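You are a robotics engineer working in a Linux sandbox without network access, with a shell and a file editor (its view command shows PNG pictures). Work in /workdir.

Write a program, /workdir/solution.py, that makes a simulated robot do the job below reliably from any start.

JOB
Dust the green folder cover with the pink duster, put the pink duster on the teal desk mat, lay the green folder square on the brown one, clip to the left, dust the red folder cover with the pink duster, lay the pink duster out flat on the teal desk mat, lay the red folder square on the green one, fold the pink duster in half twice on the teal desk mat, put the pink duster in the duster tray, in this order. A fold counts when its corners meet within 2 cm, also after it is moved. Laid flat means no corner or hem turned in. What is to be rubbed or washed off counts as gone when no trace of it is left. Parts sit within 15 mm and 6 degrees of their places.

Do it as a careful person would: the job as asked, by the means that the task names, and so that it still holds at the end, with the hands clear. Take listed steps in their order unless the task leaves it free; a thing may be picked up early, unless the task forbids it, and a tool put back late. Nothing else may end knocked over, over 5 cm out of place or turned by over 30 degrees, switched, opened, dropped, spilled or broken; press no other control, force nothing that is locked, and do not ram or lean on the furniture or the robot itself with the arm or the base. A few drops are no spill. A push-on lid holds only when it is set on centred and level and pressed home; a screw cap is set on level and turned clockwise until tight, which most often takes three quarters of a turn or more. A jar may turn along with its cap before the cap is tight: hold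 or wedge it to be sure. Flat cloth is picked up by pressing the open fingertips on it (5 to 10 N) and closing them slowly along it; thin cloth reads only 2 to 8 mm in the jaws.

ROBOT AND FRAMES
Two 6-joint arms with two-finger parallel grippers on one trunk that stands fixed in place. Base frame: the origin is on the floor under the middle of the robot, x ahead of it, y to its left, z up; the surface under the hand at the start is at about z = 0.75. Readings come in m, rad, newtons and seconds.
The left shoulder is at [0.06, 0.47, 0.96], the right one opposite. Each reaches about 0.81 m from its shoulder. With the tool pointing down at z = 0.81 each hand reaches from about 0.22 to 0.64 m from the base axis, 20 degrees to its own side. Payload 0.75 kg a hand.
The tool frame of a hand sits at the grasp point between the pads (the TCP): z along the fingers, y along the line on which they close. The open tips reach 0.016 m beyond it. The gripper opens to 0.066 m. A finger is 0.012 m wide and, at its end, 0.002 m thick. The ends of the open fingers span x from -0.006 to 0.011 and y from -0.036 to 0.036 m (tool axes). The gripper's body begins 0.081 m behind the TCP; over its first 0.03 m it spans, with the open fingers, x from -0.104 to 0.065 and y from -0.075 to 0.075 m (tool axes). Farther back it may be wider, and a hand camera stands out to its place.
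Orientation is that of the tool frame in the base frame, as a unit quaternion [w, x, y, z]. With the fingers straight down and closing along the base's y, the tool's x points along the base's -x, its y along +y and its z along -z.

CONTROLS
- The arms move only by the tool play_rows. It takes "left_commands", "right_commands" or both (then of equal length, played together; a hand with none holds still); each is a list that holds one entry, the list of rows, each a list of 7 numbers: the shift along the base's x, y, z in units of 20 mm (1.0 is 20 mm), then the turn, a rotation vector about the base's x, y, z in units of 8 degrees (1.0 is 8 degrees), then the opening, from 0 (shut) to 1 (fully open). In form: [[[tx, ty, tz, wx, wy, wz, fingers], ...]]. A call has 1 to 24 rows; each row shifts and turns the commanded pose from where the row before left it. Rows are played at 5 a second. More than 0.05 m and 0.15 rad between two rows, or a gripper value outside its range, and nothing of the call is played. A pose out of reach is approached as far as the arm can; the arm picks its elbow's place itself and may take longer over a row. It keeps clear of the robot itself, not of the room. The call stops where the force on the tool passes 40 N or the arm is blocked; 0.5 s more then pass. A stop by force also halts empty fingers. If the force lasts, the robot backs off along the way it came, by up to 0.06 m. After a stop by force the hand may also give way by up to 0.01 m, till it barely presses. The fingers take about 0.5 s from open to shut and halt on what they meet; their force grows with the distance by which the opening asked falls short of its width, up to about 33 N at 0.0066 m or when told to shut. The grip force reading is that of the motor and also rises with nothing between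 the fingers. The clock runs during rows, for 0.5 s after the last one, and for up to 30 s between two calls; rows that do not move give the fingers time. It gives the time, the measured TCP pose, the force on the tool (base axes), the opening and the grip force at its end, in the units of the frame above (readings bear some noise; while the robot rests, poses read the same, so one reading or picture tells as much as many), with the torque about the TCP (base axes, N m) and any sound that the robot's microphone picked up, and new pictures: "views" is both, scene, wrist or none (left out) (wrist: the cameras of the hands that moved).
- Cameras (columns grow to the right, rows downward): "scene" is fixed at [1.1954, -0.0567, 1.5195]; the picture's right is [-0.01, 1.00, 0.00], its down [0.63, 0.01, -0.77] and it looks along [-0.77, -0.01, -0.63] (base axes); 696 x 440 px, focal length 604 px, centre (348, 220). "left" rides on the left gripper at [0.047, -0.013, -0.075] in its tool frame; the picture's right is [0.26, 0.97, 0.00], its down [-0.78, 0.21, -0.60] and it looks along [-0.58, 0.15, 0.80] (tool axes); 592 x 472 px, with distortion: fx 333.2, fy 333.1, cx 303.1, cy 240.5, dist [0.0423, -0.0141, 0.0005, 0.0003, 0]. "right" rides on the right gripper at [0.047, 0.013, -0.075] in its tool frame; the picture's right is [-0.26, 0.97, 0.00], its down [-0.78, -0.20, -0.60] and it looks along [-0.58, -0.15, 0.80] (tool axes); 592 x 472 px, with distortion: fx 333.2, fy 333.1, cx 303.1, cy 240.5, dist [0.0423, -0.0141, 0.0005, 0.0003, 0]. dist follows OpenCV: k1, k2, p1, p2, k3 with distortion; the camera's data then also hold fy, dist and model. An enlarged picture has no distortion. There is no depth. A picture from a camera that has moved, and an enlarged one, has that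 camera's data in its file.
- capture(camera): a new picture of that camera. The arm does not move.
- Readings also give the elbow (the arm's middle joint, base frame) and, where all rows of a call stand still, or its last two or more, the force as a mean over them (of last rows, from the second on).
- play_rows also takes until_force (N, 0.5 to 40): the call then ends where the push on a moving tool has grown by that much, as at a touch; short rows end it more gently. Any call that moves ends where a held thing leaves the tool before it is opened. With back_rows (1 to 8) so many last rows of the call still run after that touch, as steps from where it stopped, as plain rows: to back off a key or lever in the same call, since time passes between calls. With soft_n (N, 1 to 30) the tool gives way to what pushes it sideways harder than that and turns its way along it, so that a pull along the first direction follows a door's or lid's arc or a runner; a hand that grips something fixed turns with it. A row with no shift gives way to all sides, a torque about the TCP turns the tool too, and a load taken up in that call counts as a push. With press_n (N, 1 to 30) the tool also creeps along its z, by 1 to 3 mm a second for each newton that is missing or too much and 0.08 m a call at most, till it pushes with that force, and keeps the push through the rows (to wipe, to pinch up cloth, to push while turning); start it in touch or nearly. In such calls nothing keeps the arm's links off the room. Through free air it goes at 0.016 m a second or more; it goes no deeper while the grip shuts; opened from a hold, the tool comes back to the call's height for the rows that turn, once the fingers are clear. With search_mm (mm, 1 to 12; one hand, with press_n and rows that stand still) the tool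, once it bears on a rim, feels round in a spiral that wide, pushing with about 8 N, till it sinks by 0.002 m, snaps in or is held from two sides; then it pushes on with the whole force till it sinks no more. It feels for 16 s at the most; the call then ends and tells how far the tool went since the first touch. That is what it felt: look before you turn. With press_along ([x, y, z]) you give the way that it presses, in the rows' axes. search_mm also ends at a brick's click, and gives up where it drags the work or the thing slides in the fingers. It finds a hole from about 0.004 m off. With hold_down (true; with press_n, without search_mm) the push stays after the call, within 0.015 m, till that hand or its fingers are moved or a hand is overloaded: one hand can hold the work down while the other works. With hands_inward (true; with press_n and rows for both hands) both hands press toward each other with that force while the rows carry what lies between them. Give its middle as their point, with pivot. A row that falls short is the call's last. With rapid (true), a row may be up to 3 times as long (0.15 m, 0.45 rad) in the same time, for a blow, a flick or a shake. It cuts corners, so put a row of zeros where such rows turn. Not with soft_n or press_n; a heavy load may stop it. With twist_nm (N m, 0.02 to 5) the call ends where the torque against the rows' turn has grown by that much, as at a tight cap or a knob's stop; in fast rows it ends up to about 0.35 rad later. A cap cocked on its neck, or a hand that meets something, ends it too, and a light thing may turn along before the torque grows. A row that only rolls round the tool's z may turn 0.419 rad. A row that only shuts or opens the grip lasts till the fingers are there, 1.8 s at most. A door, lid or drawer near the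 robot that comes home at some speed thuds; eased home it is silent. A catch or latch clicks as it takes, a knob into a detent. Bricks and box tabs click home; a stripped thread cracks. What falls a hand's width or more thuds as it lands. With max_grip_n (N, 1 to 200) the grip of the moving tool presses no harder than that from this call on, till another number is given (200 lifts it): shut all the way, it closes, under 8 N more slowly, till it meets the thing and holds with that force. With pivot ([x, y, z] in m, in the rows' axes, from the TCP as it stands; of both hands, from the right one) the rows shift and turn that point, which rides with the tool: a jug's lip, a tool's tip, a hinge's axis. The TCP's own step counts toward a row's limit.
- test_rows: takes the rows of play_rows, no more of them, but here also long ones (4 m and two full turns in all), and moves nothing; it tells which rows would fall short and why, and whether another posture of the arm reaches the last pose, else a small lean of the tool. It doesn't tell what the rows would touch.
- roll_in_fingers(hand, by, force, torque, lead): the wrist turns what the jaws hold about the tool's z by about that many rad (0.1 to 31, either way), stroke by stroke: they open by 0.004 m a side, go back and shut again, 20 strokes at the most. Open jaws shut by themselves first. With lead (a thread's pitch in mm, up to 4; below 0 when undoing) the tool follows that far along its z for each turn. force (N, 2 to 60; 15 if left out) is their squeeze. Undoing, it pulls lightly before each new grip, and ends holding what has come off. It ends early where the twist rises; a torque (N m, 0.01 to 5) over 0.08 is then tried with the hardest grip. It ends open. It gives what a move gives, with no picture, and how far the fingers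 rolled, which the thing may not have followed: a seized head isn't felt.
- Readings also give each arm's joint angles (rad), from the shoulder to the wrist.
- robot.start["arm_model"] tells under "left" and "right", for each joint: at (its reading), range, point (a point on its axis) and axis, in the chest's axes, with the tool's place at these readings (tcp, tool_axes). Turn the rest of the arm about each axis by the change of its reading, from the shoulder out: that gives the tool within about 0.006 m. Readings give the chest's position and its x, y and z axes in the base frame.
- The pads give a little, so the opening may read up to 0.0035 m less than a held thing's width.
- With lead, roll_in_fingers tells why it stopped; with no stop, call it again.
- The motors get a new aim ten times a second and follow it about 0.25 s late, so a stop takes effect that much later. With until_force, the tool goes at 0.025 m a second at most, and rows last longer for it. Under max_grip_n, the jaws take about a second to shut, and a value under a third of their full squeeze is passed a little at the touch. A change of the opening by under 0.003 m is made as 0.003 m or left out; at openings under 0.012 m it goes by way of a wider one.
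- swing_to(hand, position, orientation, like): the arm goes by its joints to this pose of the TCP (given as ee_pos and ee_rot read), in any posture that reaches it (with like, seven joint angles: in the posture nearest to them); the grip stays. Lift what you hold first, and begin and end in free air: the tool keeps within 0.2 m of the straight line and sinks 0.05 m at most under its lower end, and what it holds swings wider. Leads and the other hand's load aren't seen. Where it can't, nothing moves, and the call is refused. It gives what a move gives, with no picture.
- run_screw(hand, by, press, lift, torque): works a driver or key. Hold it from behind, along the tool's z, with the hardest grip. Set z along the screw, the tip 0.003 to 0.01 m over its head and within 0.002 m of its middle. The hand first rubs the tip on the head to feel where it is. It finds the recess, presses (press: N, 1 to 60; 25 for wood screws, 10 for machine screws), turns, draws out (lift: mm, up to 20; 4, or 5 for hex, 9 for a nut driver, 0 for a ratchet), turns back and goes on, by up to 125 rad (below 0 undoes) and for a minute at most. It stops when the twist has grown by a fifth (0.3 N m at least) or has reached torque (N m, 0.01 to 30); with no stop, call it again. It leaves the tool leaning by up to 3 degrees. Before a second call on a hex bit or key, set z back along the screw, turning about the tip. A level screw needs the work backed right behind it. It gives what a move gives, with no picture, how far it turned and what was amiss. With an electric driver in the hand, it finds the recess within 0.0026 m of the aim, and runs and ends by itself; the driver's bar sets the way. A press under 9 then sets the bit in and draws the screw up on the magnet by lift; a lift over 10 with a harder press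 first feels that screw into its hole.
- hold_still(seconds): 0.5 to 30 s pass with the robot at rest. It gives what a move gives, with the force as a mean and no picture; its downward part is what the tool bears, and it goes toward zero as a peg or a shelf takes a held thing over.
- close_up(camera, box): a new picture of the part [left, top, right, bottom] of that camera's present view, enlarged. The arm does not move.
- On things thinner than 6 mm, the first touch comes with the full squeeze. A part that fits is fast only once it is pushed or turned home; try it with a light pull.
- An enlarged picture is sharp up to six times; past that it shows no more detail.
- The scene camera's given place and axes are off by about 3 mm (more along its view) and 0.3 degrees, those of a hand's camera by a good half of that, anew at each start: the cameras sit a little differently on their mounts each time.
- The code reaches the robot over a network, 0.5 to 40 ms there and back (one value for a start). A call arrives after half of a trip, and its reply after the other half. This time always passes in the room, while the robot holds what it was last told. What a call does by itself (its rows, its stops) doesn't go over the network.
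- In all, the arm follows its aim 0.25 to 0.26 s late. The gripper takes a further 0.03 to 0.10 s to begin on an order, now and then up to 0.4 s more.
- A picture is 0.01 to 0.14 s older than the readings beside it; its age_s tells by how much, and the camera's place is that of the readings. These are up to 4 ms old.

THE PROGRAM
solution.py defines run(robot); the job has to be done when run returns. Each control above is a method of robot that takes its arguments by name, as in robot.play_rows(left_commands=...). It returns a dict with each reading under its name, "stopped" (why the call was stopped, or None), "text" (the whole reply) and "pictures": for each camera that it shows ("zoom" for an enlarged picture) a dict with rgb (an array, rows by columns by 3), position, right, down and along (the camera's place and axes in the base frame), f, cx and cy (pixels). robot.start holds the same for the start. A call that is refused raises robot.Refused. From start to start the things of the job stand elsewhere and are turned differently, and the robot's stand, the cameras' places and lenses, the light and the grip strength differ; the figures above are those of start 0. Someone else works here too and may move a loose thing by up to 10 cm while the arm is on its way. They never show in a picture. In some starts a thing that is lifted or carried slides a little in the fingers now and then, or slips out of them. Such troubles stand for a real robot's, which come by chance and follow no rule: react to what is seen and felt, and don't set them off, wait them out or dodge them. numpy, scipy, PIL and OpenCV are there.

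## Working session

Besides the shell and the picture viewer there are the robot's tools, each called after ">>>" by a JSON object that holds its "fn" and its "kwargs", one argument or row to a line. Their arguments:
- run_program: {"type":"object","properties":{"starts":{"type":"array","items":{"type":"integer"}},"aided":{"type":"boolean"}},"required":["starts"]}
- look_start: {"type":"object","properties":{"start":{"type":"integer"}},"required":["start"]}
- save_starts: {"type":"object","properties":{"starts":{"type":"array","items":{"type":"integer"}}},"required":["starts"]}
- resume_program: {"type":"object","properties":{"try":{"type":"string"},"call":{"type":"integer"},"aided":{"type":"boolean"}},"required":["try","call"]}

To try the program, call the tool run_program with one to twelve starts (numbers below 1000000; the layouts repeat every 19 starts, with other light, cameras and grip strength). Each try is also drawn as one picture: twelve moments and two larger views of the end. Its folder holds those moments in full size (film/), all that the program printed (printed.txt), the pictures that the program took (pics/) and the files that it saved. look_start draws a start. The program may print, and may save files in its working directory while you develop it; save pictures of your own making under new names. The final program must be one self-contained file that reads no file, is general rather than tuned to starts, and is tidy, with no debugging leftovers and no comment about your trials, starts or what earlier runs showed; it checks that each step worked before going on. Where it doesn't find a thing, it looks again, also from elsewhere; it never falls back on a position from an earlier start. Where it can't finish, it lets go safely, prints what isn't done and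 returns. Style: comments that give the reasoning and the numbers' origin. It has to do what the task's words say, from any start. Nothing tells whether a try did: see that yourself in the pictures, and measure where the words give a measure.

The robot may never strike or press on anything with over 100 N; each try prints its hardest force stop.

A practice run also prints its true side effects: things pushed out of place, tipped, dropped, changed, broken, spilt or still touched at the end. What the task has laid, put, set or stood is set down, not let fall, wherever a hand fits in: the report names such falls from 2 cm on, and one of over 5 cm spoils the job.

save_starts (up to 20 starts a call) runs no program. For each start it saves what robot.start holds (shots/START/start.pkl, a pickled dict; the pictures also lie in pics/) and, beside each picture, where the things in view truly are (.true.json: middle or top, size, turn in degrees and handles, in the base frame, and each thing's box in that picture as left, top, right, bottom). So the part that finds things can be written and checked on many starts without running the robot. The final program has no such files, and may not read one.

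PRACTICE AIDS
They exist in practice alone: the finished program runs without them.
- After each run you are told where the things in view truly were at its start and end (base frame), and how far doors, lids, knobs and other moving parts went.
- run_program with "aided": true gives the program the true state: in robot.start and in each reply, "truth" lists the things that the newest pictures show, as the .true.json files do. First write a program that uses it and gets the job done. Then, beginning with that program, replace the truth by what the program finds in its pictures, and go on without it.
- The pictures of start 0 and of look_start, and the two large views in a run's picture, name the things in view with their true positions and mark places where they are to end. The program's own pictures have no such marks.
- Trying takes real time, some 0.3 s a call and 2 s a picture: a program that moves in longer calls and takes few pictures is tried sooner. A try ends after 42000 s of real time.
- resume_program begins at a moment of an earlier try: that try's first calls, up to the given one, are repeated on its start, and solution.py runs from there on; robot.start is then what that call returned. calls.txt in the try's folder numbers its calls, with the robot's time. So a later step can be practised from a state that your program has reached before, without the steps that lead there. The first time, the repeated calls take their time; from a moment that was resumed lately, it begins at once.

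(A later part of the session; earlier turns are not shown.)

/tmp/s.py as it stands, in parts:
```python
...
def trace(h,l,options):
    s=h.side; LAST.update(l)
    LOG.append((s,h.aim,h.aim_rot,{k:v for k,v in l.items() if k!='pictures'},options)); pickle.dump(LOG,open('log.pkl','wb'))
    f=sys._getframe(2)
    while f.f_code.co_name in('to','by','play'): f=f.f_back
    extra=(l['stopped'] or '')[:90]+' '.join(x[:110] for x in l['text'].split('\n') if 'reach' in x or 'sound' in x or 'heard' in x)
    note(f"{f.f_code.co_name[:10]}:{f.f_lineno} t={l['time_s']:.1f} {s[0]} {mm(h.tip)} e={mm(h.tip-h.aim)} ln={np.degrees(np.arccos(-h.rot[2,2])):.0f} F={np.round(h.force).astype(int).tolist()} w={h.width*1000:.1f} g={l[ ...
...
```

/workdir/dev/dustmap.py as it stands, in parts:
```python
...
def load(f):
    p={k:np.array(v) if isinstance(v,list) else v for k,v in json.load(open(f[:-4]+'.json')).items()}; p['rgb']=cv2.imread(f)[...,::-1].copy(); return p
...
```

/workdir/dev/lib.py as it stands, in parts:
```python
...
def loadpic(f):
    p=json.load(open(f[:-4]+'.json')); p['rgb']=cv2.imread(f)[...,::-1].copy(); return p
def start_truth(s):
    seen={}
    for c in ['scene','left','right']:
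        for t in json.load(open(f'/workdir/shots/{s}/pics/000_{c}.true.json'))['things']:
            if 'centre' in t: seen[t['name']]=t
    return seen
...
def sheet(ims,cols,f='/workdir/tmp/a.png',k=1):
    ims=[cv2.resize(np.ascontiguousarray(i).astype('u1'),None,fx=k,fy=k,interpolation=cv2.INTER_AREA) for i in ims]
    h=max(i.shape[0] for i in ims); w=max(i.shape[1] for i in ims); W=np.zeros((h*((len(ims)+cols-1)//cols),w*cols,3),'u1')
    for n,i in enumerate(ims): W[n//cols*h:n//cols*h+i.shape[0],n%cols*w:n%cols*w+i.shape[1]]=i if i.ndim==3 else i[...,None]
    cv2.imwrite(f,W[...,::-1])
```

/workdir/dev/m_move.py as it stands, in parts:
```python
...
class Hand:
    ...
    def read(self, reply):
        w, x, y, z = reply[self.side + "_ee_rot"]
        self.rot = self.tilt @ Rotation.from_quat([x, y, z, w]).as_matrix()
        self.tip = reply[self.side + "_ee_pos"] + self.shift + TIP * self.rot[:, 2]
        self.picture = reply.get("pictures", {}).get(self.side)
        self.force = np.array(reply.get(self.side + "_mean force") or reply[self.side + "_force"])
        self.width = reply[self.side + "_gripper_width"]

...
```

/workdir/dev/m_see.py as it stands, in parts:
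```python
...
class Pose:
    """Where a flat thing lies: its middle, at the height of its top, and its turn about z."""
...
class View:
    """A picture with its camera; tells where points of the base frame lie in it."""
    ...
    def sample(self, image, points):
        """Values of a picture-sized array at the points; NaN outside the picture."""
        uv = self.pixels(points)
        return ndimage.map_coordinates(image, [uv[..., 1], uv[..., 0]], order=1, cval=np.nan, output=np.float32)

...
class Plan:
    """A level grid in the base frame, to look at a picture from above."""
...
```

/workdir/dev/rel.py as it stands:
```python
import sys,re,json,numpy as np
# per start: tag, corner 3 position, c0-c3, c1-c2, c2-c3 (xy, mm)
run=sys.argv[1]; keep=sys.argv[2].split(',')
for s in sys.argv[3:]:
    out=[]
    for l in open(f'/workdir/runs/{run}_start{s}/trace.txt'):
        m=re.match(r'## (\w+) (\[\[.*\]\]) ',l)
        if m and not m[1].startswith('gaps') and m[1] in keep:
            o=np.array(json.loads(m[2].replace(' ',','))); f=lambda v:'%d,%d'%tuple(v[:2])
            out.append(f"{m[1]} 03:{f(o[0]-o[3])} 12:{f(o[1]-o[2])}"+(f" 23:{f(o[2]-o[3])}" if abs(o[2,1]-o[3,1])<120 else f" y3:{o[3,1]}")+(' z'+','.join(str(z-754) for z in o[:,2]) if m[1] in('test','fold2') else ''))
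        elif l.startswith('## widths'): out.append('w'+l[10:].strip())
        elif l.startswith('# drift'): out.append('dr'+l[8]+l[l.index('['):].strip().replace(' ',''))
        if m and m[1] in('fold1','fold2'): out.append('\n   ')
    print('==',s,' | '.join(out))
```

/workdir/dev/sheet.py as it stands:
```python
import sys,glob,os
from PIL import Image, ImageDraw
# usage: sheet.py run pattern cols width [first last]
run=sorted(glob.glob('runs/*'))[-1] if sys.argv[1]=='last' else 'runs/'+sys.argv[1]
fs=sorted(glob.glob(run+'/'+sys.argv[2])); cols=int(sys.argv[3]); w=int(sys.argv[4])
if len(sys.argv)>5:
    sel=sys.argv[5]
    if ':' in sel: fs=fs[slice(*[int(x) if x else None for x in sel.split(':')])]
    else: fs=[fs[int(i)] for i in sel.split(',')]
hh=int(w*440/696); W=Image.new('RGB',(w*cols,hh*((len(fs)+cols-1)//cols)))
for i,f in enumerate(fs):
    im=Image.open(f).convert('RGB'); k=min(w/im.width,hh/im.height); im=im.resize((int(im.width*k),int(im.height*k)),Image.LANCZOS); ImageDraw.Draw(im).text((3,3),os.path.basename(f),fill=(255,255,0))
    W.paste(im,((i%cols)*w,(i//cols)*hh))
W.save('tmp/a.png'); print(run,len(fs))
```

View /workdir/tmp/a.png

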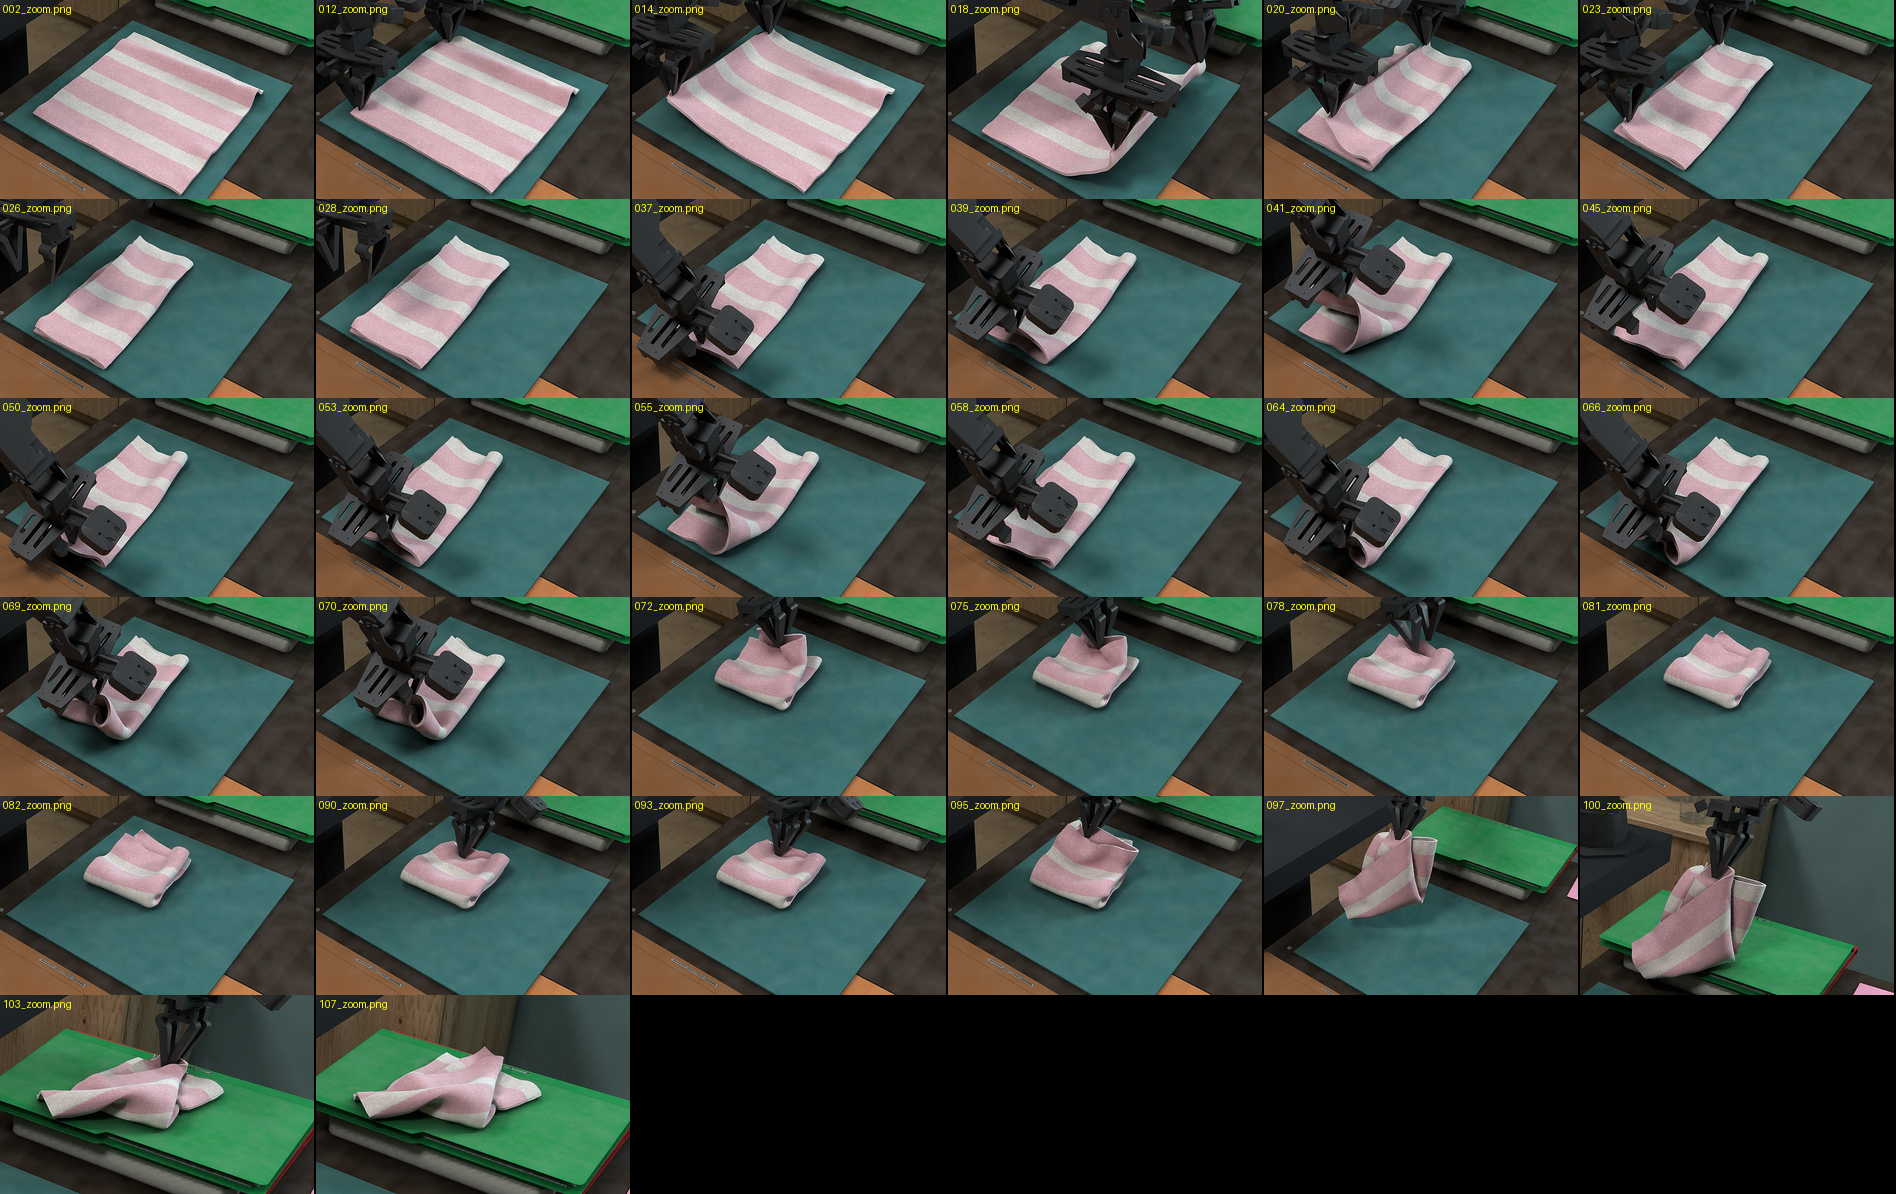

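```bash
cd /workdir; python dev/rel.py 011 fold1,strip,down2,fold2,end 0 1 2 9 10 13 16; python - <<'E'
exec(open('dev/lib.py').read())
for s in range(19):
    t=start_truth(s); m=t['teal desk mat']; g=t['green folder']; b=t.get('brown folder'); d=t['pink duster']
    p=json.load(open(f'shots/{s}/pics/000_scene.json'))
    print(s,'mat',m['centre'][:2],'green',g['centre'][:2],round(g['yaw']+90),'brown',b and b['centre'][:2],b and round(b['yaw']+90),'cam',np.round(p['position'],2).tolist())
print(start_truth(0)['pink duster']); 
for s in range(19):
    t=start_truth(s)
    if 'duster tray' in t: print(t['duster tray']); break
E
```

```text
== 0 drl[-2,-1,4] | drr[2,-1,3] | w[2.4, 2.9] | fold1 03:7,7 12:-3,6 y3:41 | 
    | drr[9,7,2] | w[5.5] | strip 03:6,0 12:-5,1 y3:41 | down2 03:6,0 12:-2,17 23:13,-16 | fold2 03:5,0 12:1,19 23:10,-12 z9,20,24,3 | 
    | drl[9,-18,-3] | w[8.4] | end 03:7,1 12:6,17 23:12,0
== 1 drl[-2,-2,1] | drr[6,-1,2] | w[2.4, 2.4] | fold1 03:3,7 12:-6,11 y3:39 | 
    | drr[5,14,4] | w[6.4] | strip 03:3,7 12:-7,10 y3:39 | down2 03:3,7 12:-6,10 23:24,-11 | fold2 03:3,7 12:-1,12 23:27,4 z10,18,24,5 | 
    | drl[15,-14,1] | w[2.4] | drl[11,-20,-1] | w[6.4] | drl[14,-22,-6] | w[7.2] | end 03:-63,54 12:37,140 23:-72,-87
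== 2 drl[8,-9,2] | drr[1,1,-2] | w[3.4, 2.5] | fold1 03:13,10 12:0,5 y3:20 | 
    | drr[1,-6,-4] | w[2.5] | drr[2,-2,-5] | w[2.5] | drr[12,10,2] | w[4.2] | strip 03:15,-15 12:7,11 y3:24 | down2 03:16,-13 12:8,17 23:7,-40 | fold2 03:15,-13 12:16,29 23:8,-36 z28,42,43,3 | 
    | drl[11,-21,-4] | w[9.2] | end 03:37,-10 12:93,176 y3:355
== 9 drl[8,-6,5] | drr[1,0,-1] | w[2.4, 3.4] | fold1 03:8,18 12:-11,17 y3:-75 | 
    | drr[3,7,1] | w[5.4] | strip 03:8,15 12:-10,3 y3:-75 | down2 03:7,16 12:-11,10 23:23,-14 | fold2 03:7,15 12:-3,3 23:9,6 z7,17,22,3 | 
    | drl[13,-33,-1] | w[6.8] | drl[16,-34,-2] | w[7.1] | end 03:11,7 12:-7,-21 23:11,-22
== 10 drl[-1,-2,4] | drr[-2,-1,-1] | w[2.5, 2.5] | fold1 03:30,3 12:5,4 y3:-126 | 
    | drr[4,9,-3] | w[2.9] | drr[1,-6,-6] | w[4.3] | strip 03:23,-9 12:9,2 y3:-124 | down2 03:23,-9 12:7,2 23:15,-27 | fold2 03:24,-9 12:10,23 23:16,-19 z9,24,24,3 | 
    | drl[13,-24,-1] | w[2.9] | drl[10,-24,-3] | w[6.8] | drl[1,-11,0] | w[5.4] | end 03:55,162 12:74,215 23:18,-29
== 13 drl[-2,-1,1] | drr[2,0,0] | w[3.2, 3.2] | fold1 03:6,14 12:-1,12 y3:39 | 
    | drr[6,8,-2] | w[4.6] | strip 03:7,9 12:-1,26 y3:40 | down2 03:7,9 12:5,14 23:17,4 | fold2 03:6,9 12:7,14 23:17,10 z9,14,25,5 | 
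    | drl[9,-29,-3] | w[4.9] | drl[18,-25,-4] | w[6.3] | drl[18,-32,-4] | w[8.6]
== 16 drl[10,-7,1] | drr[6,0,4] | w[2.6, 3.4] | fold1 03:2,5 12:-2,4 y3:34 | 
    | drr[6,12,2] | w[5.8] | strip 03:2,2 12:-7,5 y3:35 | down2 03:2,2 12:2,19 23:-1,-27 | fold2 03:2,2 12:1,19 23:-4,-22 z9,19,23,3 | 
    | drl[9,-18,-3] | w[6.4] | end 03:4,1 12:4,14 23:-9,-20
0 mat [0.499, -0.087] green [0.444, 0.249] -2 brown None None cam [1.2, -0.06, 1.52]
1 mat [0.489, -0.088] green [0.444, 0.271] 4 brown None None cam [1.19, -0.88, 1.61]
2 mat [0.48, -0.085] green [0.463, 0.272] 1 brown None None cam [0.85, -0.76, 1.41]
3 mat [0.441, -0.138] green [0.436, 0.216] 5 brown None None cam [1.04, -0.06, 1.65]
4 mat [0.43, -0.185] green [0.386, 0.151] -2 brown None None cam [1.08, -0.3, 1.53]
5 mat [0.47, -0.14] green [0.399, 0.188] 0 brown None None cam [0.92, -0.3, 1.69]
6 mat [0.458, -0.195] green [0.411, 0.171] -1 brown None None cam [1.17, -0.03, 1.46]
7 mat [0.48, -0.085] green [0.458, 0.252] 1 brown [0.48, -0.425] 1 cam [1.19, -0.35, 1.41]
8 mat [0.497, -0.086] green [0.439, 0.227] 4 brown [0.48, -0.425] 1 cam [1.03, -0.53, 1.49]
9 mat [0.449, -0.194] green [0.451, 0.164] 5 brown None None cam [1.18, -0.12, 1.47]
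10 mat [0.444, -0.243] green [0.385, 0.102] 1 brown None None cam [0.75, -0.85, 1.42]
11 mat [0.48, -0.085] green [0.504, 0.257] 0 brown None None cam [1.14, -0.35, 2.01]
12 mat [0.484, -0.095] green [0.481, 0.257] 2 brown None None cam [0.94, -0.66, 1.46]
13 mat [0.556, -0.089] green [0.499, 0.256] 0 brown None None cam [1.01, -0.47, 1.62]
14 mat [0.43, -0.185] green [0.402, 0.167] 0 brown None None cam [1.46, 0.12, 1.59]
15 mat [0.48, -0.135] green [0.439, 0.226] 2 brown None None cam [1.05, -0.28, 1.63]
16 mat [0.479, -0.087] green [0.424, 0.273] 1 brown None None cam [0.98, -0.76, 1.89]
17 mat [0.502, -0.092] green [0.491, 0.262] 0 brown None None cam [0.93, -0.62, 1.53]
18 mat [0.511, -0.087] green [0.459, 0.271] 3 brown None None cam [1.45, 0.53, 1.57]
{'name': 'pink duster', 'centre': [0.499, -0.087, 0.759], 'corners': [[0.633, -0.233, 0.757], [0.633, 0.045, 0.757], [0.365, 0.058, 0.758], [0.364, -0.234, 0.757]], 'top_z': 0.778, 'own_corners': [[0.365, 0.058, 0.758], [0.364, -0.234, 0.757], [0.633, -0.233, 0.757], [0.633, 0.045, 0.757]], 'lies_open': 0.99, 'box': [167, 90, 410, 296]}
{'name': 'duster tray', 'centre': [0.444, 0.284, 0.767], 'size': [0.225, 0.29, 0.035], 'yaw': -87.0, 'tilt': 0, 'foot_top_z': [0.75, 0.785]}
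```

```bash
cd /workdir; python - <<'E'
import re,glob
n=0
for f in sorted(glob.glob('runs/*/trace.txt')+glob.glob('runs/00[2-6]*/printed.txt')):
    out=[]; held=0; last={}
    for l in open(f):
        m=re.match(r'(\w+):\d+ t=([\d.]+) (\w) \[(\S+) (\S+) (\S+)\].* w=([\d.]+) g=(\d+)',l)
        if not m: continue
        w=float(m[7]); g=int(m[8]); z=int(m[6]); s=m[3]
        if 1.5<w<20 and z>770:
            if s in last and last[s][1]: held+=float(m[2])-last[s][0]
            if g<20: out.append((m[1],s,m[2],z,w,g))
        last[s]=(float(m[2]),1.5<w<20 and z>770)
    n+=held
    if out: print(f,round(held),out)
print(n)
E
sed -n 1,200p runs/008_start0/trace.txt | grep -n "t=\(2[6-9]\|3[0-7]\)" | cut -c1-140
```

```text
runs/007_start10/trace.txt 23 [('both', 'l', '39.6', 874, 5.8, 4), ('both', 'l', '42.5', 785, 5.8, 3), ('pinch', 'r', '56.7', 771, 5.4, 18), ('full', 'r', '58.7', 867, 5.4, 17), ('full', 'r', '60.8', 788, 5.4, 17), ('full', 'r', '61.8', 776, 5.8, 19)]
runs/007_start13/trace.txt 20 [('full', 'r', '56.4', 864, 8.2, 18), ('full', 'r', '58.6', 787, 8.0, 17), ('full', 'r', '59.7', 776, 7.8, 17), ('full', 'l', '76.1', 951, 12.2, 19), ('full', 'l', '80.5', 828, 11.8, 18)]
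runs/007_start2/trace.txt 17 [('both', 'r', '41.0', 883, 6.2, 14), ('both', 'r', '43.6', 787, 6.2, 13), ('full', 'r', '60.2', 867, 6.2, 8), ('full', 'r', '62.6', 786, 6.2, 9), ('full', 'r', '63.8', 771, 6.2, 8)]
runs/007_start6/trace.txt 19 [('full', 'l', '72.3', 945, 6.3, 16), ('full', 'l', '76.9', 826, 6.5, 18)]
runs/008_start10/trace.txt 5 [('full', 'l', '15.8', 866, 4.7, 8), ('go', 'l', '18.1', 1010, 4.7, 8)]
runs/008_start13/trace.txt 8 [('full', 'l', '32.6', 866, 7.2, 17), ('full', 'r', '32.6', 874, 8.7, 19), ('go', 'l', '35.5', 990, 3.2, 7), ('go', 'l', '40.4', 774, 3.2, 7)]
runs/008_start6/trace.txt 17 [('full', 'r', '73.7', 914, 5.2, 4), ('go', 'r', '75.1', 913, 5.2, 4)]
runs/009_start0/trace.txt 10 [('full', 'r', '72.7', 901, 7.3, 13), ('go', 'r', '74.0', 903, 7.3, 13), ('full', 'r', '103.6', 815, 5.3, 5), ('full', 'r', '105.4', 960, 5.3, 4), ('go', 'r', '106.5', 992, 5.3, 4)]
runs/009_start1/trace.txt 10 [('full', 'r', '43.8', 874, 4.8, 16), ('go', 'r', '45.9', 988, 4.8, 16), ('full', 'l', '72.8', 893, 8.0, 11), ('go', 'l', '74.2', 897, 7.6, 11)]
runs/009_start16/trace.txt 7 [('full', 'r', '73.3', 901, 6.6, 16), ('go', 'r', '74.2', 902, 6.6, 16)]
runs/009_start2/trace.txt 9 [('full', 'l', '46.8', 880, 4.8, 18), ('go', 'l', '48.8', 974, 4.8, 18), ('full', 'r', '75.8', 902, 6.7, 18), ('go', 'r', '76.8', 902, 6.7, 18), ('full', 'r', '97.8', 819, 5.3, 6), ('full', 'r', '99.5', 957, 5.3, 5), ('go', 'r', '100.7', 996, 5.3, 6)]
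runs/009_start7/trace.txt 7 [('full', 'r', '96.9', 954, 7.3, 16), ('go', 'r', '98.0', 941, 7.3, 16)]
runs/010_start0/trace.txt 36 [('pinch', 'l', '18.1', 787, 4.0, 12), ('pinch', 'r', '18.1', 797, 3.1, 7), ('follow', 'l', '20.9', 1039, 4.0, 12), ('follow', 'r', '20.9', 1054, 3.1, 8), ('follow', 'l', '24.7', 818, 4.0, 12), ('follow', 'r', '24.7', 825, 3.1, 7), ('follow', 'l', '27.0', 789, 3.7, 11), ('follow', 'r', '27.0', 802, 3.1, 7), ('steer', 'l', '28.4', 783, 3.7, 12), ('steer', 'r', '28.4', 784, 3.1, 7), ('steer', 'l', '29.5', 779, 3.7, 11), ('steer', 'r', '29.5', 775, 3.1, 7)]
runs/010_start1/trace.txt 38 [('pinch', 'l', '13.9', 784, 3.2, 5), ('follow', 'l', '17.2', 1048, 3.2, 5), ('follow', 'l', '21.2', 819, 3.2, 5), ('follow', 'l', '23.6', 790, 3.2, 6), ('steer', 'l', '25.2', 782, 3.2, 6), ('steer', 'l', '26.1', 779, 3.2, 6)]
runs/010_start16/trace.txt 35 [('pinch', 'l', '18.3', 780, 4.6, 5), ('follow', 'l', '21.1', 1035, 4.6, 5), ('follow', 'l', '24.9', 814, 4.5, 5), ('follow', 'l', '27.3', 786, 4.5, 5), ('steer', 'l', '28.5', 781, 4.5, 5), ('steer', 'l', '29.5', 779, 4.5, 5)]
runs/010_start2/trace.txt 35 [('pinch', 'l', '18.7', 771, 5.6, 5), ('follow', 'l', '21.5', 1020, 5.6, 4), ('follow', 'l', '25.2', 807, 5.6, 5), ('follow', 'l', '27.2', 779, 5.6, 4), ('steer', 'l', '28.6', 779, 5.6, 5), ('steer', 'l', '29.8', 777, 5.3, 4)]
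runs/010_start3/trace.txt 37 [('pinch', 'l', '18.4', 782, 4.8, 6), ('follow', 'l', '21.2', 1040, 4.8, 6), ('follow', 'l', '25.0', 816, 4.8, 6), ('follow', 'l', '27.4', 786, 4.8, 6), ('steer', 'l', '29.0', 781, 4.5, 5), ('steer', 'l', '30.2', 780, 4.5, 6)]
runs/010_start5/trace.txt 32 [('pinch', 'l', '22.6', 773, 2.9, 8), ('follow', 'l', '25.9', 1039, 2.9, 9), ('follow', 'l', '29.9', 814, 2.9, 9), ('follow', 'l', '32.4', 781, 2.9, 10), ('steer', 'l', '34.0', 780, 2.9, 9), ('steer', 'l', '35.2', 780, 2.9, 9)]
runs/010_start7/trace.txt 25 [('pinch', 'l', '18.1', 782, 3.5, 3), ('follow', 'l', '19.9', 875, 3.5, 3), ('follow', 'l', '22.2', 795, 3.5, 4), ('steer', 'l', '23.4', 787, 3.5, 3)]
runs/010_start9/trace.txt 20 [('pinch', 'r', '19.1', 799, 3.1, 4), ('follow', 'r', '20.9', 892, 3.1, 5), ('follow', 'r', '23.3', 807, 3.1, 4), ('steer', 'r', '24.5', 787, 3.1, 5), ('steer', 'r', '25.7', 773, 3.1, 5)]
runs/011_start0/trace.txt 39 [('pinch', 'r', '18.2', 799, 2.9, 12), ('follow', 'r', '21.1', 1061, 2.9, 12), ('follow', 'r', '25.2', 832, 2.9, 12), ('follow', 'r', '27.5', 796, 2.9, 12), ('steer', 'r', '28.9', 781, 2.9, 12), ('steer', 'r', '29.8', 775, 2.9, 11), ('pinch', 'r', '46.9', 791, 5.5, 6), ('both', 'r', '48.1', 840, 5.5, 5), ('follow', 'r', '51.2', 806, 5.7, 5), ('steer', 'r', '52.5', 793, 5.7, 6), ('steer', 'r', '53.4', 787, 5.7, 6)]
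runs/011_start1/trace.txt 42 [('pinch', 'r', '43.4', 796, 6.4, 3), ('both', 'r', '44.6', 844, 6.4, 3), ('follow', 'r', '47.5', 833, 6.4, 4), ('steer', 'r', '48.5', 817, 6.4, 3), ('steer', 'r', '49.4', 809, 6.4, 4), ('both', 'l', '77.1', 823, 6.0, 19), ('both', 'l', '78.3', 776, 6.0, 19), ('both', 'l', '87.6', 811, 7.2, 15), ('carry', 'l', '89.6', 942, 7.2, 14), ('follow', 'l', '91.6', 962, 6.8, 15), ('follow', 'l', '94.8', 825, 7.2, 15), ('steer', 'l', '95.9', 825, 7.2, 16)]
runs/011_start13/trace.txt 32 [('pinch', 'l', '14.3', 776, 3.2, 5), ('pinch', 'r', '14.3', 789, 3.2, 4), ('follow', 'l', '17.3', 1038, 3.0, 6), ('follow', 'r', '17.3', 1056, 3.2, 4), ('follow', 'l', '21.3', 818, 3.0, 6), ('follow', 'r', '21.3', 829, 3.2, 4), ('follow', 'l', '23.7', 795, 3.0, 6), ('follow', 'r', '23.7', 790, 3.2, 4), ('steer', 'l', '25.1', 777, 3.0, 5), ('steer', 'r', '25.1', 781, 3.2, 4), ('steer', 'r', '26.0', 778, 3.2, 4), ('pinch', 'l', '67.9', 771, 4.9, 15), ('both', 'l', '69.1', 815, 4.9, 15), ('both', 'l', '70.3', 778, 4.9, 15)]
runs/011_start16/trace.txt 39 [('pinch', 'r', '13.8', 805, 3.4, 4), ('follow', 'r', '16.7', 1066, 3.4, 4), ('follow', 'r', '20.7', 837, 3.4, 4), ('follow', 'r', '23.1', 801, 3.4, 3), ('steer', 'r', '24.5', 780, 3.4, 4), ('steer', 'r', '25.4', 775, 3.4, 4), ('pinch', 'r', '43.0', 797, 5.8, 6), ('both', 'r', '44.2', 846, 5.8, 5), ('follow', 'r', '47.4', 812, 5.8, 5), ('steer', 'r', '48.6', 795, 5.8, 6), ('steer', 'r', '49.6', 786, 5.8, 5)]
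runs/011_start2/trace.txt 41 [('pinch', 'l', '14.5', 777, 3.4, 3), ('follow', 'l', '17.6', 1039, 3.4, 3), ('follow', 'l', '21.6', 817, 3.4, 2), ('follow', 'l', '23.9', 778, 3.4, 3), ('steer', 'l', '25.3', 779, 3.4, 4), ('steer', 'l', '26.2', 776, 3.6, 3), ('follow', 'l', '88.6', 960, 7.3, 19)]
runs/011_start5/trace.txt 31 [('pinch', 'r', '67.8', 785, 7.7, 8), ('both', 'r', '69.0', 830, 7.6, 8), ('both', 'r', '70.2', 792, 7.6, 8)]
runs/011_start9/trace.txt 40 [('pinch', 'r', '13.4', 800, 3.4, 3), ('follow', 'r', '16.4', 1066, 3.4, 4), ('follow', 'r', '20.4', 833, 3.4, 4), ('follow', 'r', '22.7', 802, 3.4, 3), ('steer', 'r', '24.1', 781, 3.4, 3), ('steer', 'r', '25.1', 773, 3.4, 3), ('pinch', 'r', '42.1', 795, 5.4, 6), ('both', 'r', '43.3', 843, 5.4, 6), ('follow', 'r', '46.2', 821, 5.4, 6), ('steer', 'r', '47.2', 805, 5.4, 6), ('steer', 'r', '48.1', 793, 5.4, 6), ('carry', 'l', '77.5', 938, 6.5, 18), ('follow', 'l', '79.7', 955, 6.1, 19)]
927.2
27:descend:411 t=26.6 r [391 -217 781] e=[-1 0 -3] ln=2 F=[2 1 4] w=40.0 g=0 
28:descend:413 t=27.5 r [391 -216 760] e=[-1 1 2] ln=2 F=[0 2 4] w=40.0 g=0 
29:pinch:420 t=29.9 r [392 -216 758] e=[0 1 0] ln=2 F=[-2 -1 12] w=8.8 g=28 
30:pinch:421 t=30.8 r [388 -218 759] e=[-4 -1 -14] ln=3 F=[1 2 -4] w=7.5 g=25 
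32:full:449 t=31.9 l [454 42 878] e=[-1 0 -15] ln=2 F=[-13 11 -1] w=4.0 g=33 
33:full:449 t=31.9 r [445 -218 871] e=[-7 -1 -22] ln=4 F=[-1 1 -6] w=7.3 g=24 
34:go:432 t=34.6 l [642 73 975] e=[0 0 0] ln=43 F=[-9 7 -3] w=3.7 g=33 stopped in row 8 (right hand): the held thing left the tool; the comm
35:go:432 t=34.6 r [638 -187 988] e=[0 0 0] ln=31 F=[5 2 1] w=0.0 g=0 stopped in row 8 (right hand): the held thing left the tool; the comma
```

```bash
cd /workdir
grep -n "def wipe" -A32 dev/t5.py | cut -c1-200; python - <<'E'
exec(open('dev/lib.py').read())
ims=[]
for s in range(19):
    v=View(loadpic(f'shots/{s}/pics/000_scene.png')); p=Plan(Pose(0,0,.765,0),.15,.9,-1.0,.6,.0035)
    im=np.nan_to_num(np.stack([v.sample(v.rgb[...,k],p.points) for k in range(3)],-1)); im=np.ascontiguousarray(im.astype('u1')); cv2.putText(im,str(s),(3,16),0,.6,(255,255,0),2); ims.append(im)
sheet(ims,4)
E
```

```text
86:def wipe_test(w,d,s):
87-    park(); zoom(RB,G,.24)
88-    ok,A,B=near_pinch(oc,w,d,s,5)
89-    if not ok: return 'pinch0'
90-    both((A+vec(.05,0,.28),B+vec(.05,0,.28)))
91-    off=vec(-.05,-.19,.09); Rb=pointing(90,40,60)
92-    loops=[[(.15,.06),(-.15,.06),(-.15,-.08),(.15,-.08),(.15,.06),(.15,-.01),(-.15,-.01)],
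93-           [(.17,.085),(-.17,.085),(-.17,-.11),(.17,-.11),(.17,.085),(-.17,.085),(-.17,-.11),(.17,-.11),(.17,.085)],
94-           [(.17,.04),(-.17,.04),(-.17,-.01),(.17,-.01),(.17,-.06),(-.17,-.06)]]
95-    Gp=Pose(*G,np.radians(truth(RB.start,'green folder')['yaw']+90))
96-    for loop in loops:
97-        pts=[Gp.at(u,v) for u,v in loop]
98-        both((pts[0]+.2*Z,pts[0]+off+.12*Z,RL,Rb),(pts[0]+.03*Z,pts[0]+off,RL,Rb),step=.045)
99-        both((pts[0]-(L.tip-L.aim)*Z-.004*Z,pts[0]+off,RL,Rb),step=.015); dz=L.aim[2]-G[2]
100-        for p in pts[1:]:
101-            if both((p+dz*Z,p+off,RL,Rb)): return 'stop'
102-        r=zoom(RB,G,.3); note('##',truth(r,'green folder')['centre'])
103-        both((L.aim+.24*Z,R.aim+.15*Z),(A+vec(0,-.03,.3),B+vec(0,-.03,.3),RL,RR),step=.045)
104-        zoom(RB,G,.24)
105-def run(robot):
106-    s=setup(robot)
107-    V={0:(.045,.035,.018,5,.04,.004,(.05,.055,.045)),
108-       1:(.035,.025,.018,5,.04,.004,(.05,.045,.035)),
109-       2:(.055,.04,.018,5,.04,.004,(.03,.06,.045)),
110-       3:(.04,.045,.018,5,.04,.004,(.065,.066,.05)),
111-       4:(.03,.02,.015,5,.06,.004,(.05,.04,.03)),
112-       5:(.045,.035,.012,3,.08,.010,(.03,.055,.04)),
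113-       6:(.045,.03,.025,7,.06,.0,(.05,.066,.04)),
114-       10:(.045,.035,.018,5,.02,.004,(.05,.055,.045)),
115-       13:(.045,.035,.018,5,.02,.004,(.05,.055,.045)),
116-       8:(.05,.03,.018,5,.04,.010,(.03,.05,.035))}
117-    print(full(*V[s]) if s in V else wipe_test(*{7:(.045,.035,.018),15:(.05,.05,.03)}[s]))
```

View /workdir/tmp/a.png

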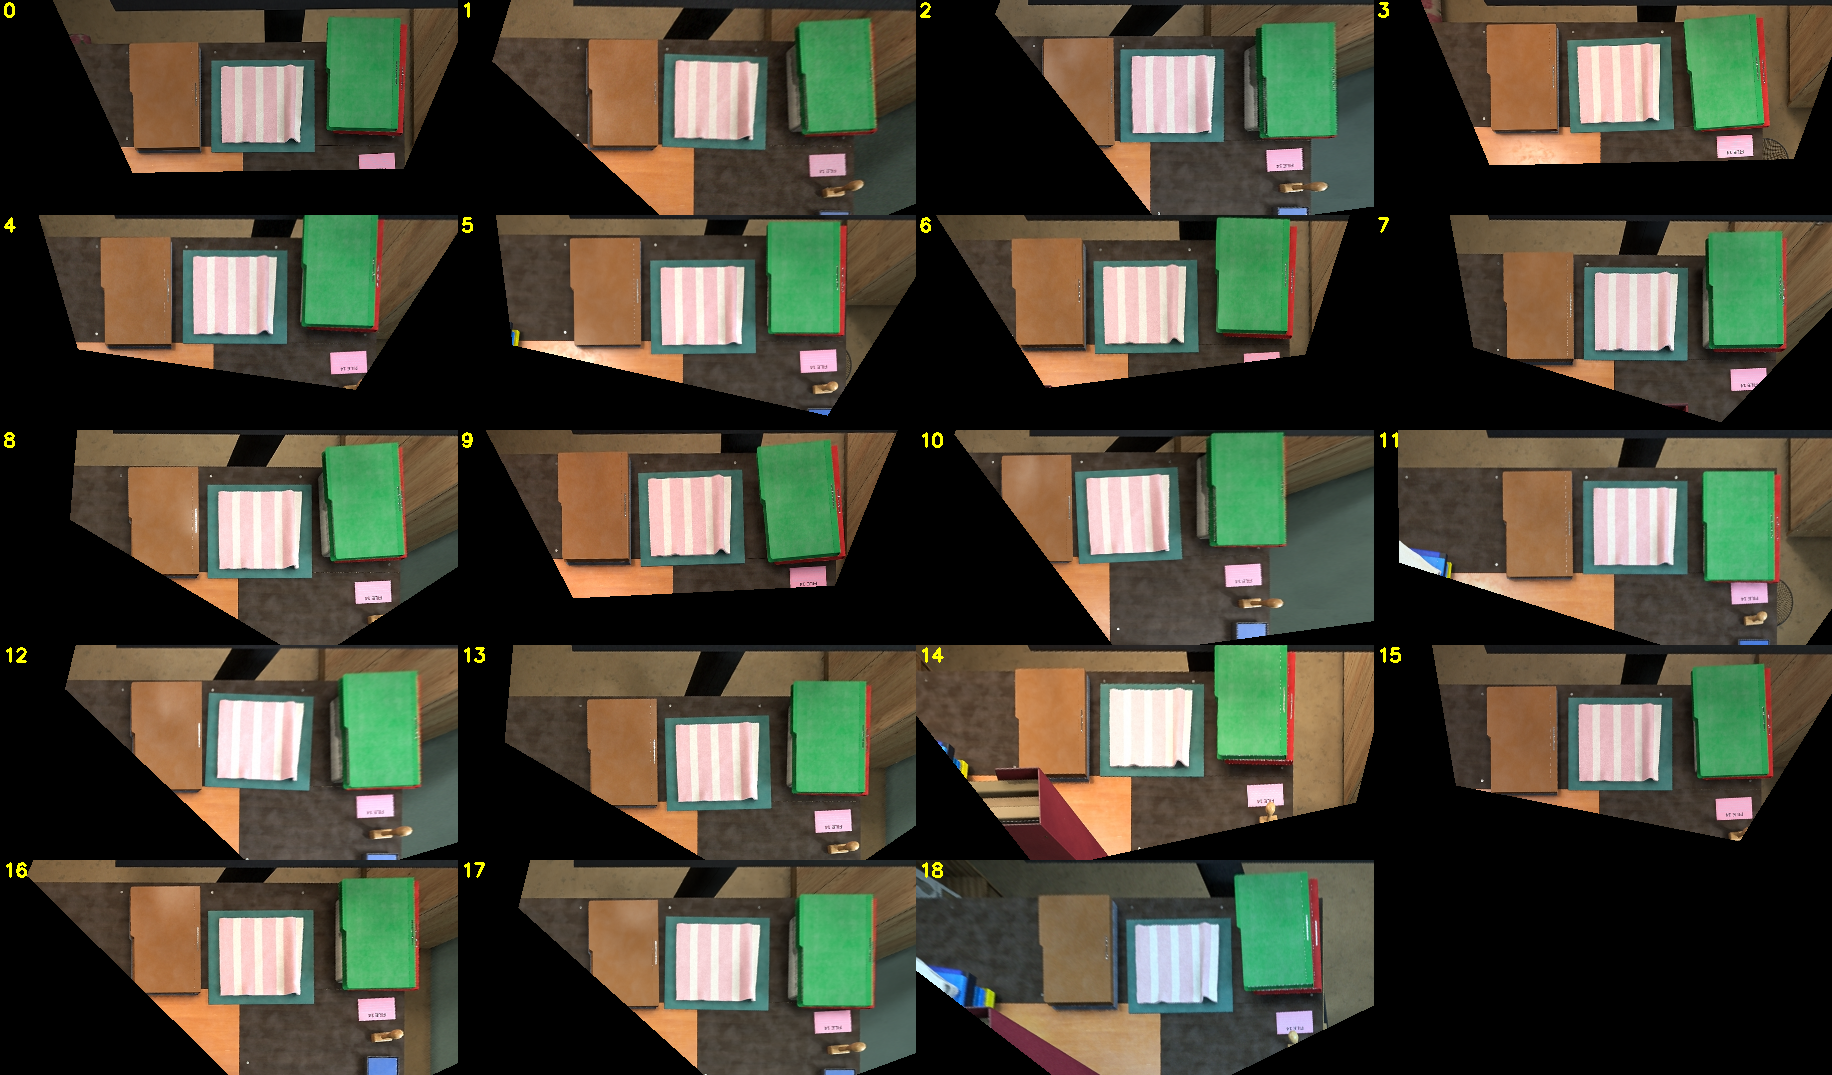

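```bash
cd /workdir; python dev/sheet.py 006_start8 'pics/*.png' 3 600 3,5,7,8,12,14; grep -h "folder" runs/006_start8/printed.txt | head -5 | cut -c1-200; python - <<'E'
exec(open('dev/lib.py').read())
for k,t in start_truth(8).items():
    if 'folder' in k: print(t)
E
```

```text
runs/006_start8 6
    green folder cover [0.435, 0.213, 0.812] None None -0.0
    green folder [0.439, 0.227, 0.806] -86.0 0 None
    red folder [0.438, 0.255, 0.792] -87.0 0 None
    brown folder [0.48, -0.425, 0.771] -89.0 0 None
    grey folder [0.48, -0.425, 0.757] -90.0 0 None
{'name': 'green folder cover', 'centre': [0.435, 0.213, 0.812], 'handles': [[0.356, 0.1, 0.812]], 'moves': 'turns', 'axis': [-1.0, -0.07, 0.0], 'pivot': [0.433, 0.321, 0.813], 'now': -0.0, 'shut_open': [0.0, 182.0], 'box': [531, -5, 609, 289]}
{'name': 'green folder', 'centre': [0.439, 0.227, 0.806], 'size': [0.233, 0.365, 0.014], 'yaw': -86.0, 'tilt': 0, 'foot_top_z': [0.799, 0.813], 'box': [523, -4, 545, 139]}
{'name': 'red folder cover', 'centre': [0.434, 0.241, 0.798], 'handles': [[0.353, 0.13, 0.798]], 'moves': 'turns', 'axis': [-1.0, -0.05, 0.0], 'pivot': [0.433, 0.349, 0.799], 'now': -0.0, 'shut_open': [0.0, 182.0]}
{'name': 'red folder', 'centre': [0.438, 0.255, 0.792], 'size': [0.233, 0.365, 0.014], 'yaw': -87.0, 'tilt': 0, 'foot_top_z': [0.785, 0.799]}
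{'name': 'brown folder', 'centre': [0.48, -0.425, 0.771], 'size': [0.233, 0.365, 0.014], 'yaw': -89.0, 'tilt': 0, 'foot_top_z': [0.764, 0.778], 'box': [-1, 73, 197, 346]}
{'name': 'grey folder', 'centre': [0.48, -0.425, 0.757], 'size': [0.233, 0.365, 0.014], 'yaw': -90.0, 'tilt': 0, 'foot_top_z': [0.75, 0.764], 'box': [24, 72, 199, 335]}
```

View /workdir/tmp/a.png

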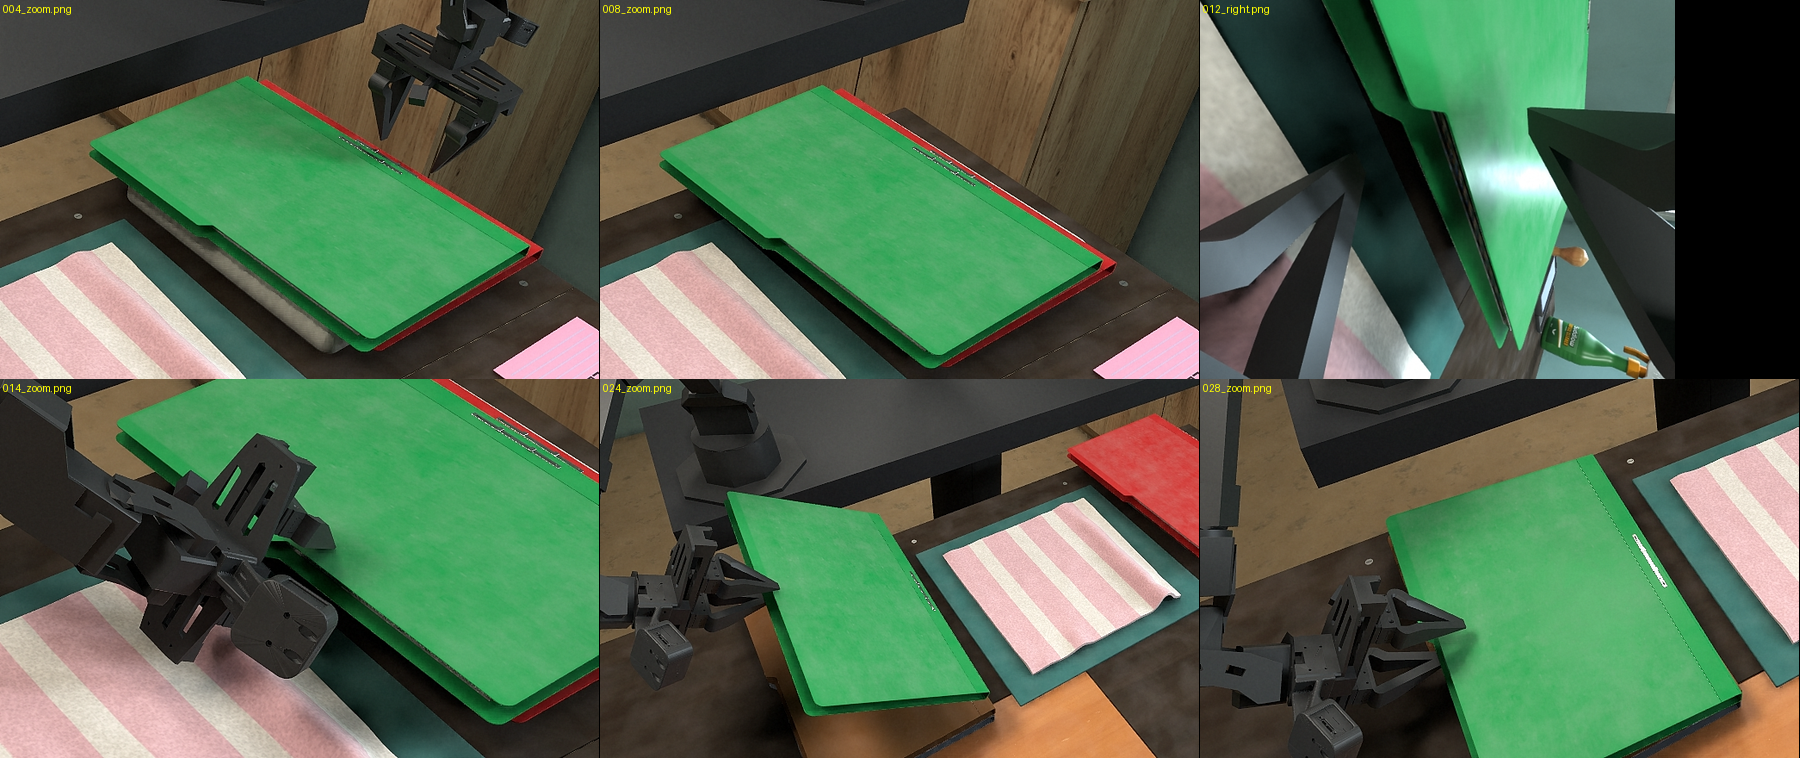

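```bash
cd /workdir; grep -E "^(both|wipe)" runs/007_start7/trace.txt | grep " l \[" | sed -n 1,24p | cut -d' ' -f2- | cut -c1-90;  grep -E "^(both|wipe)" runs/007_start7/trace.txt | grep " r \[" | sed -n 3,8p | cut -d' ' -f2- | cut -c1-90; python dev/sheet.py 007_start7 'pics/*zoom.png' 3 500 0,4,5,6,7,8; cat runs/011_start0/calls.txt | tail -2 | cut -c1-200
```

```text
68 82.6 s play_rows
69 82.6 s close_upTraceback (most recent call last):
  File "/workdir/dev/sheet.py", line 9, in <module>
    else: fs=[fs[int(i)] for i in sel.split(',')]
              ~~^^^^^^^^
IndexError: list index out of range
```

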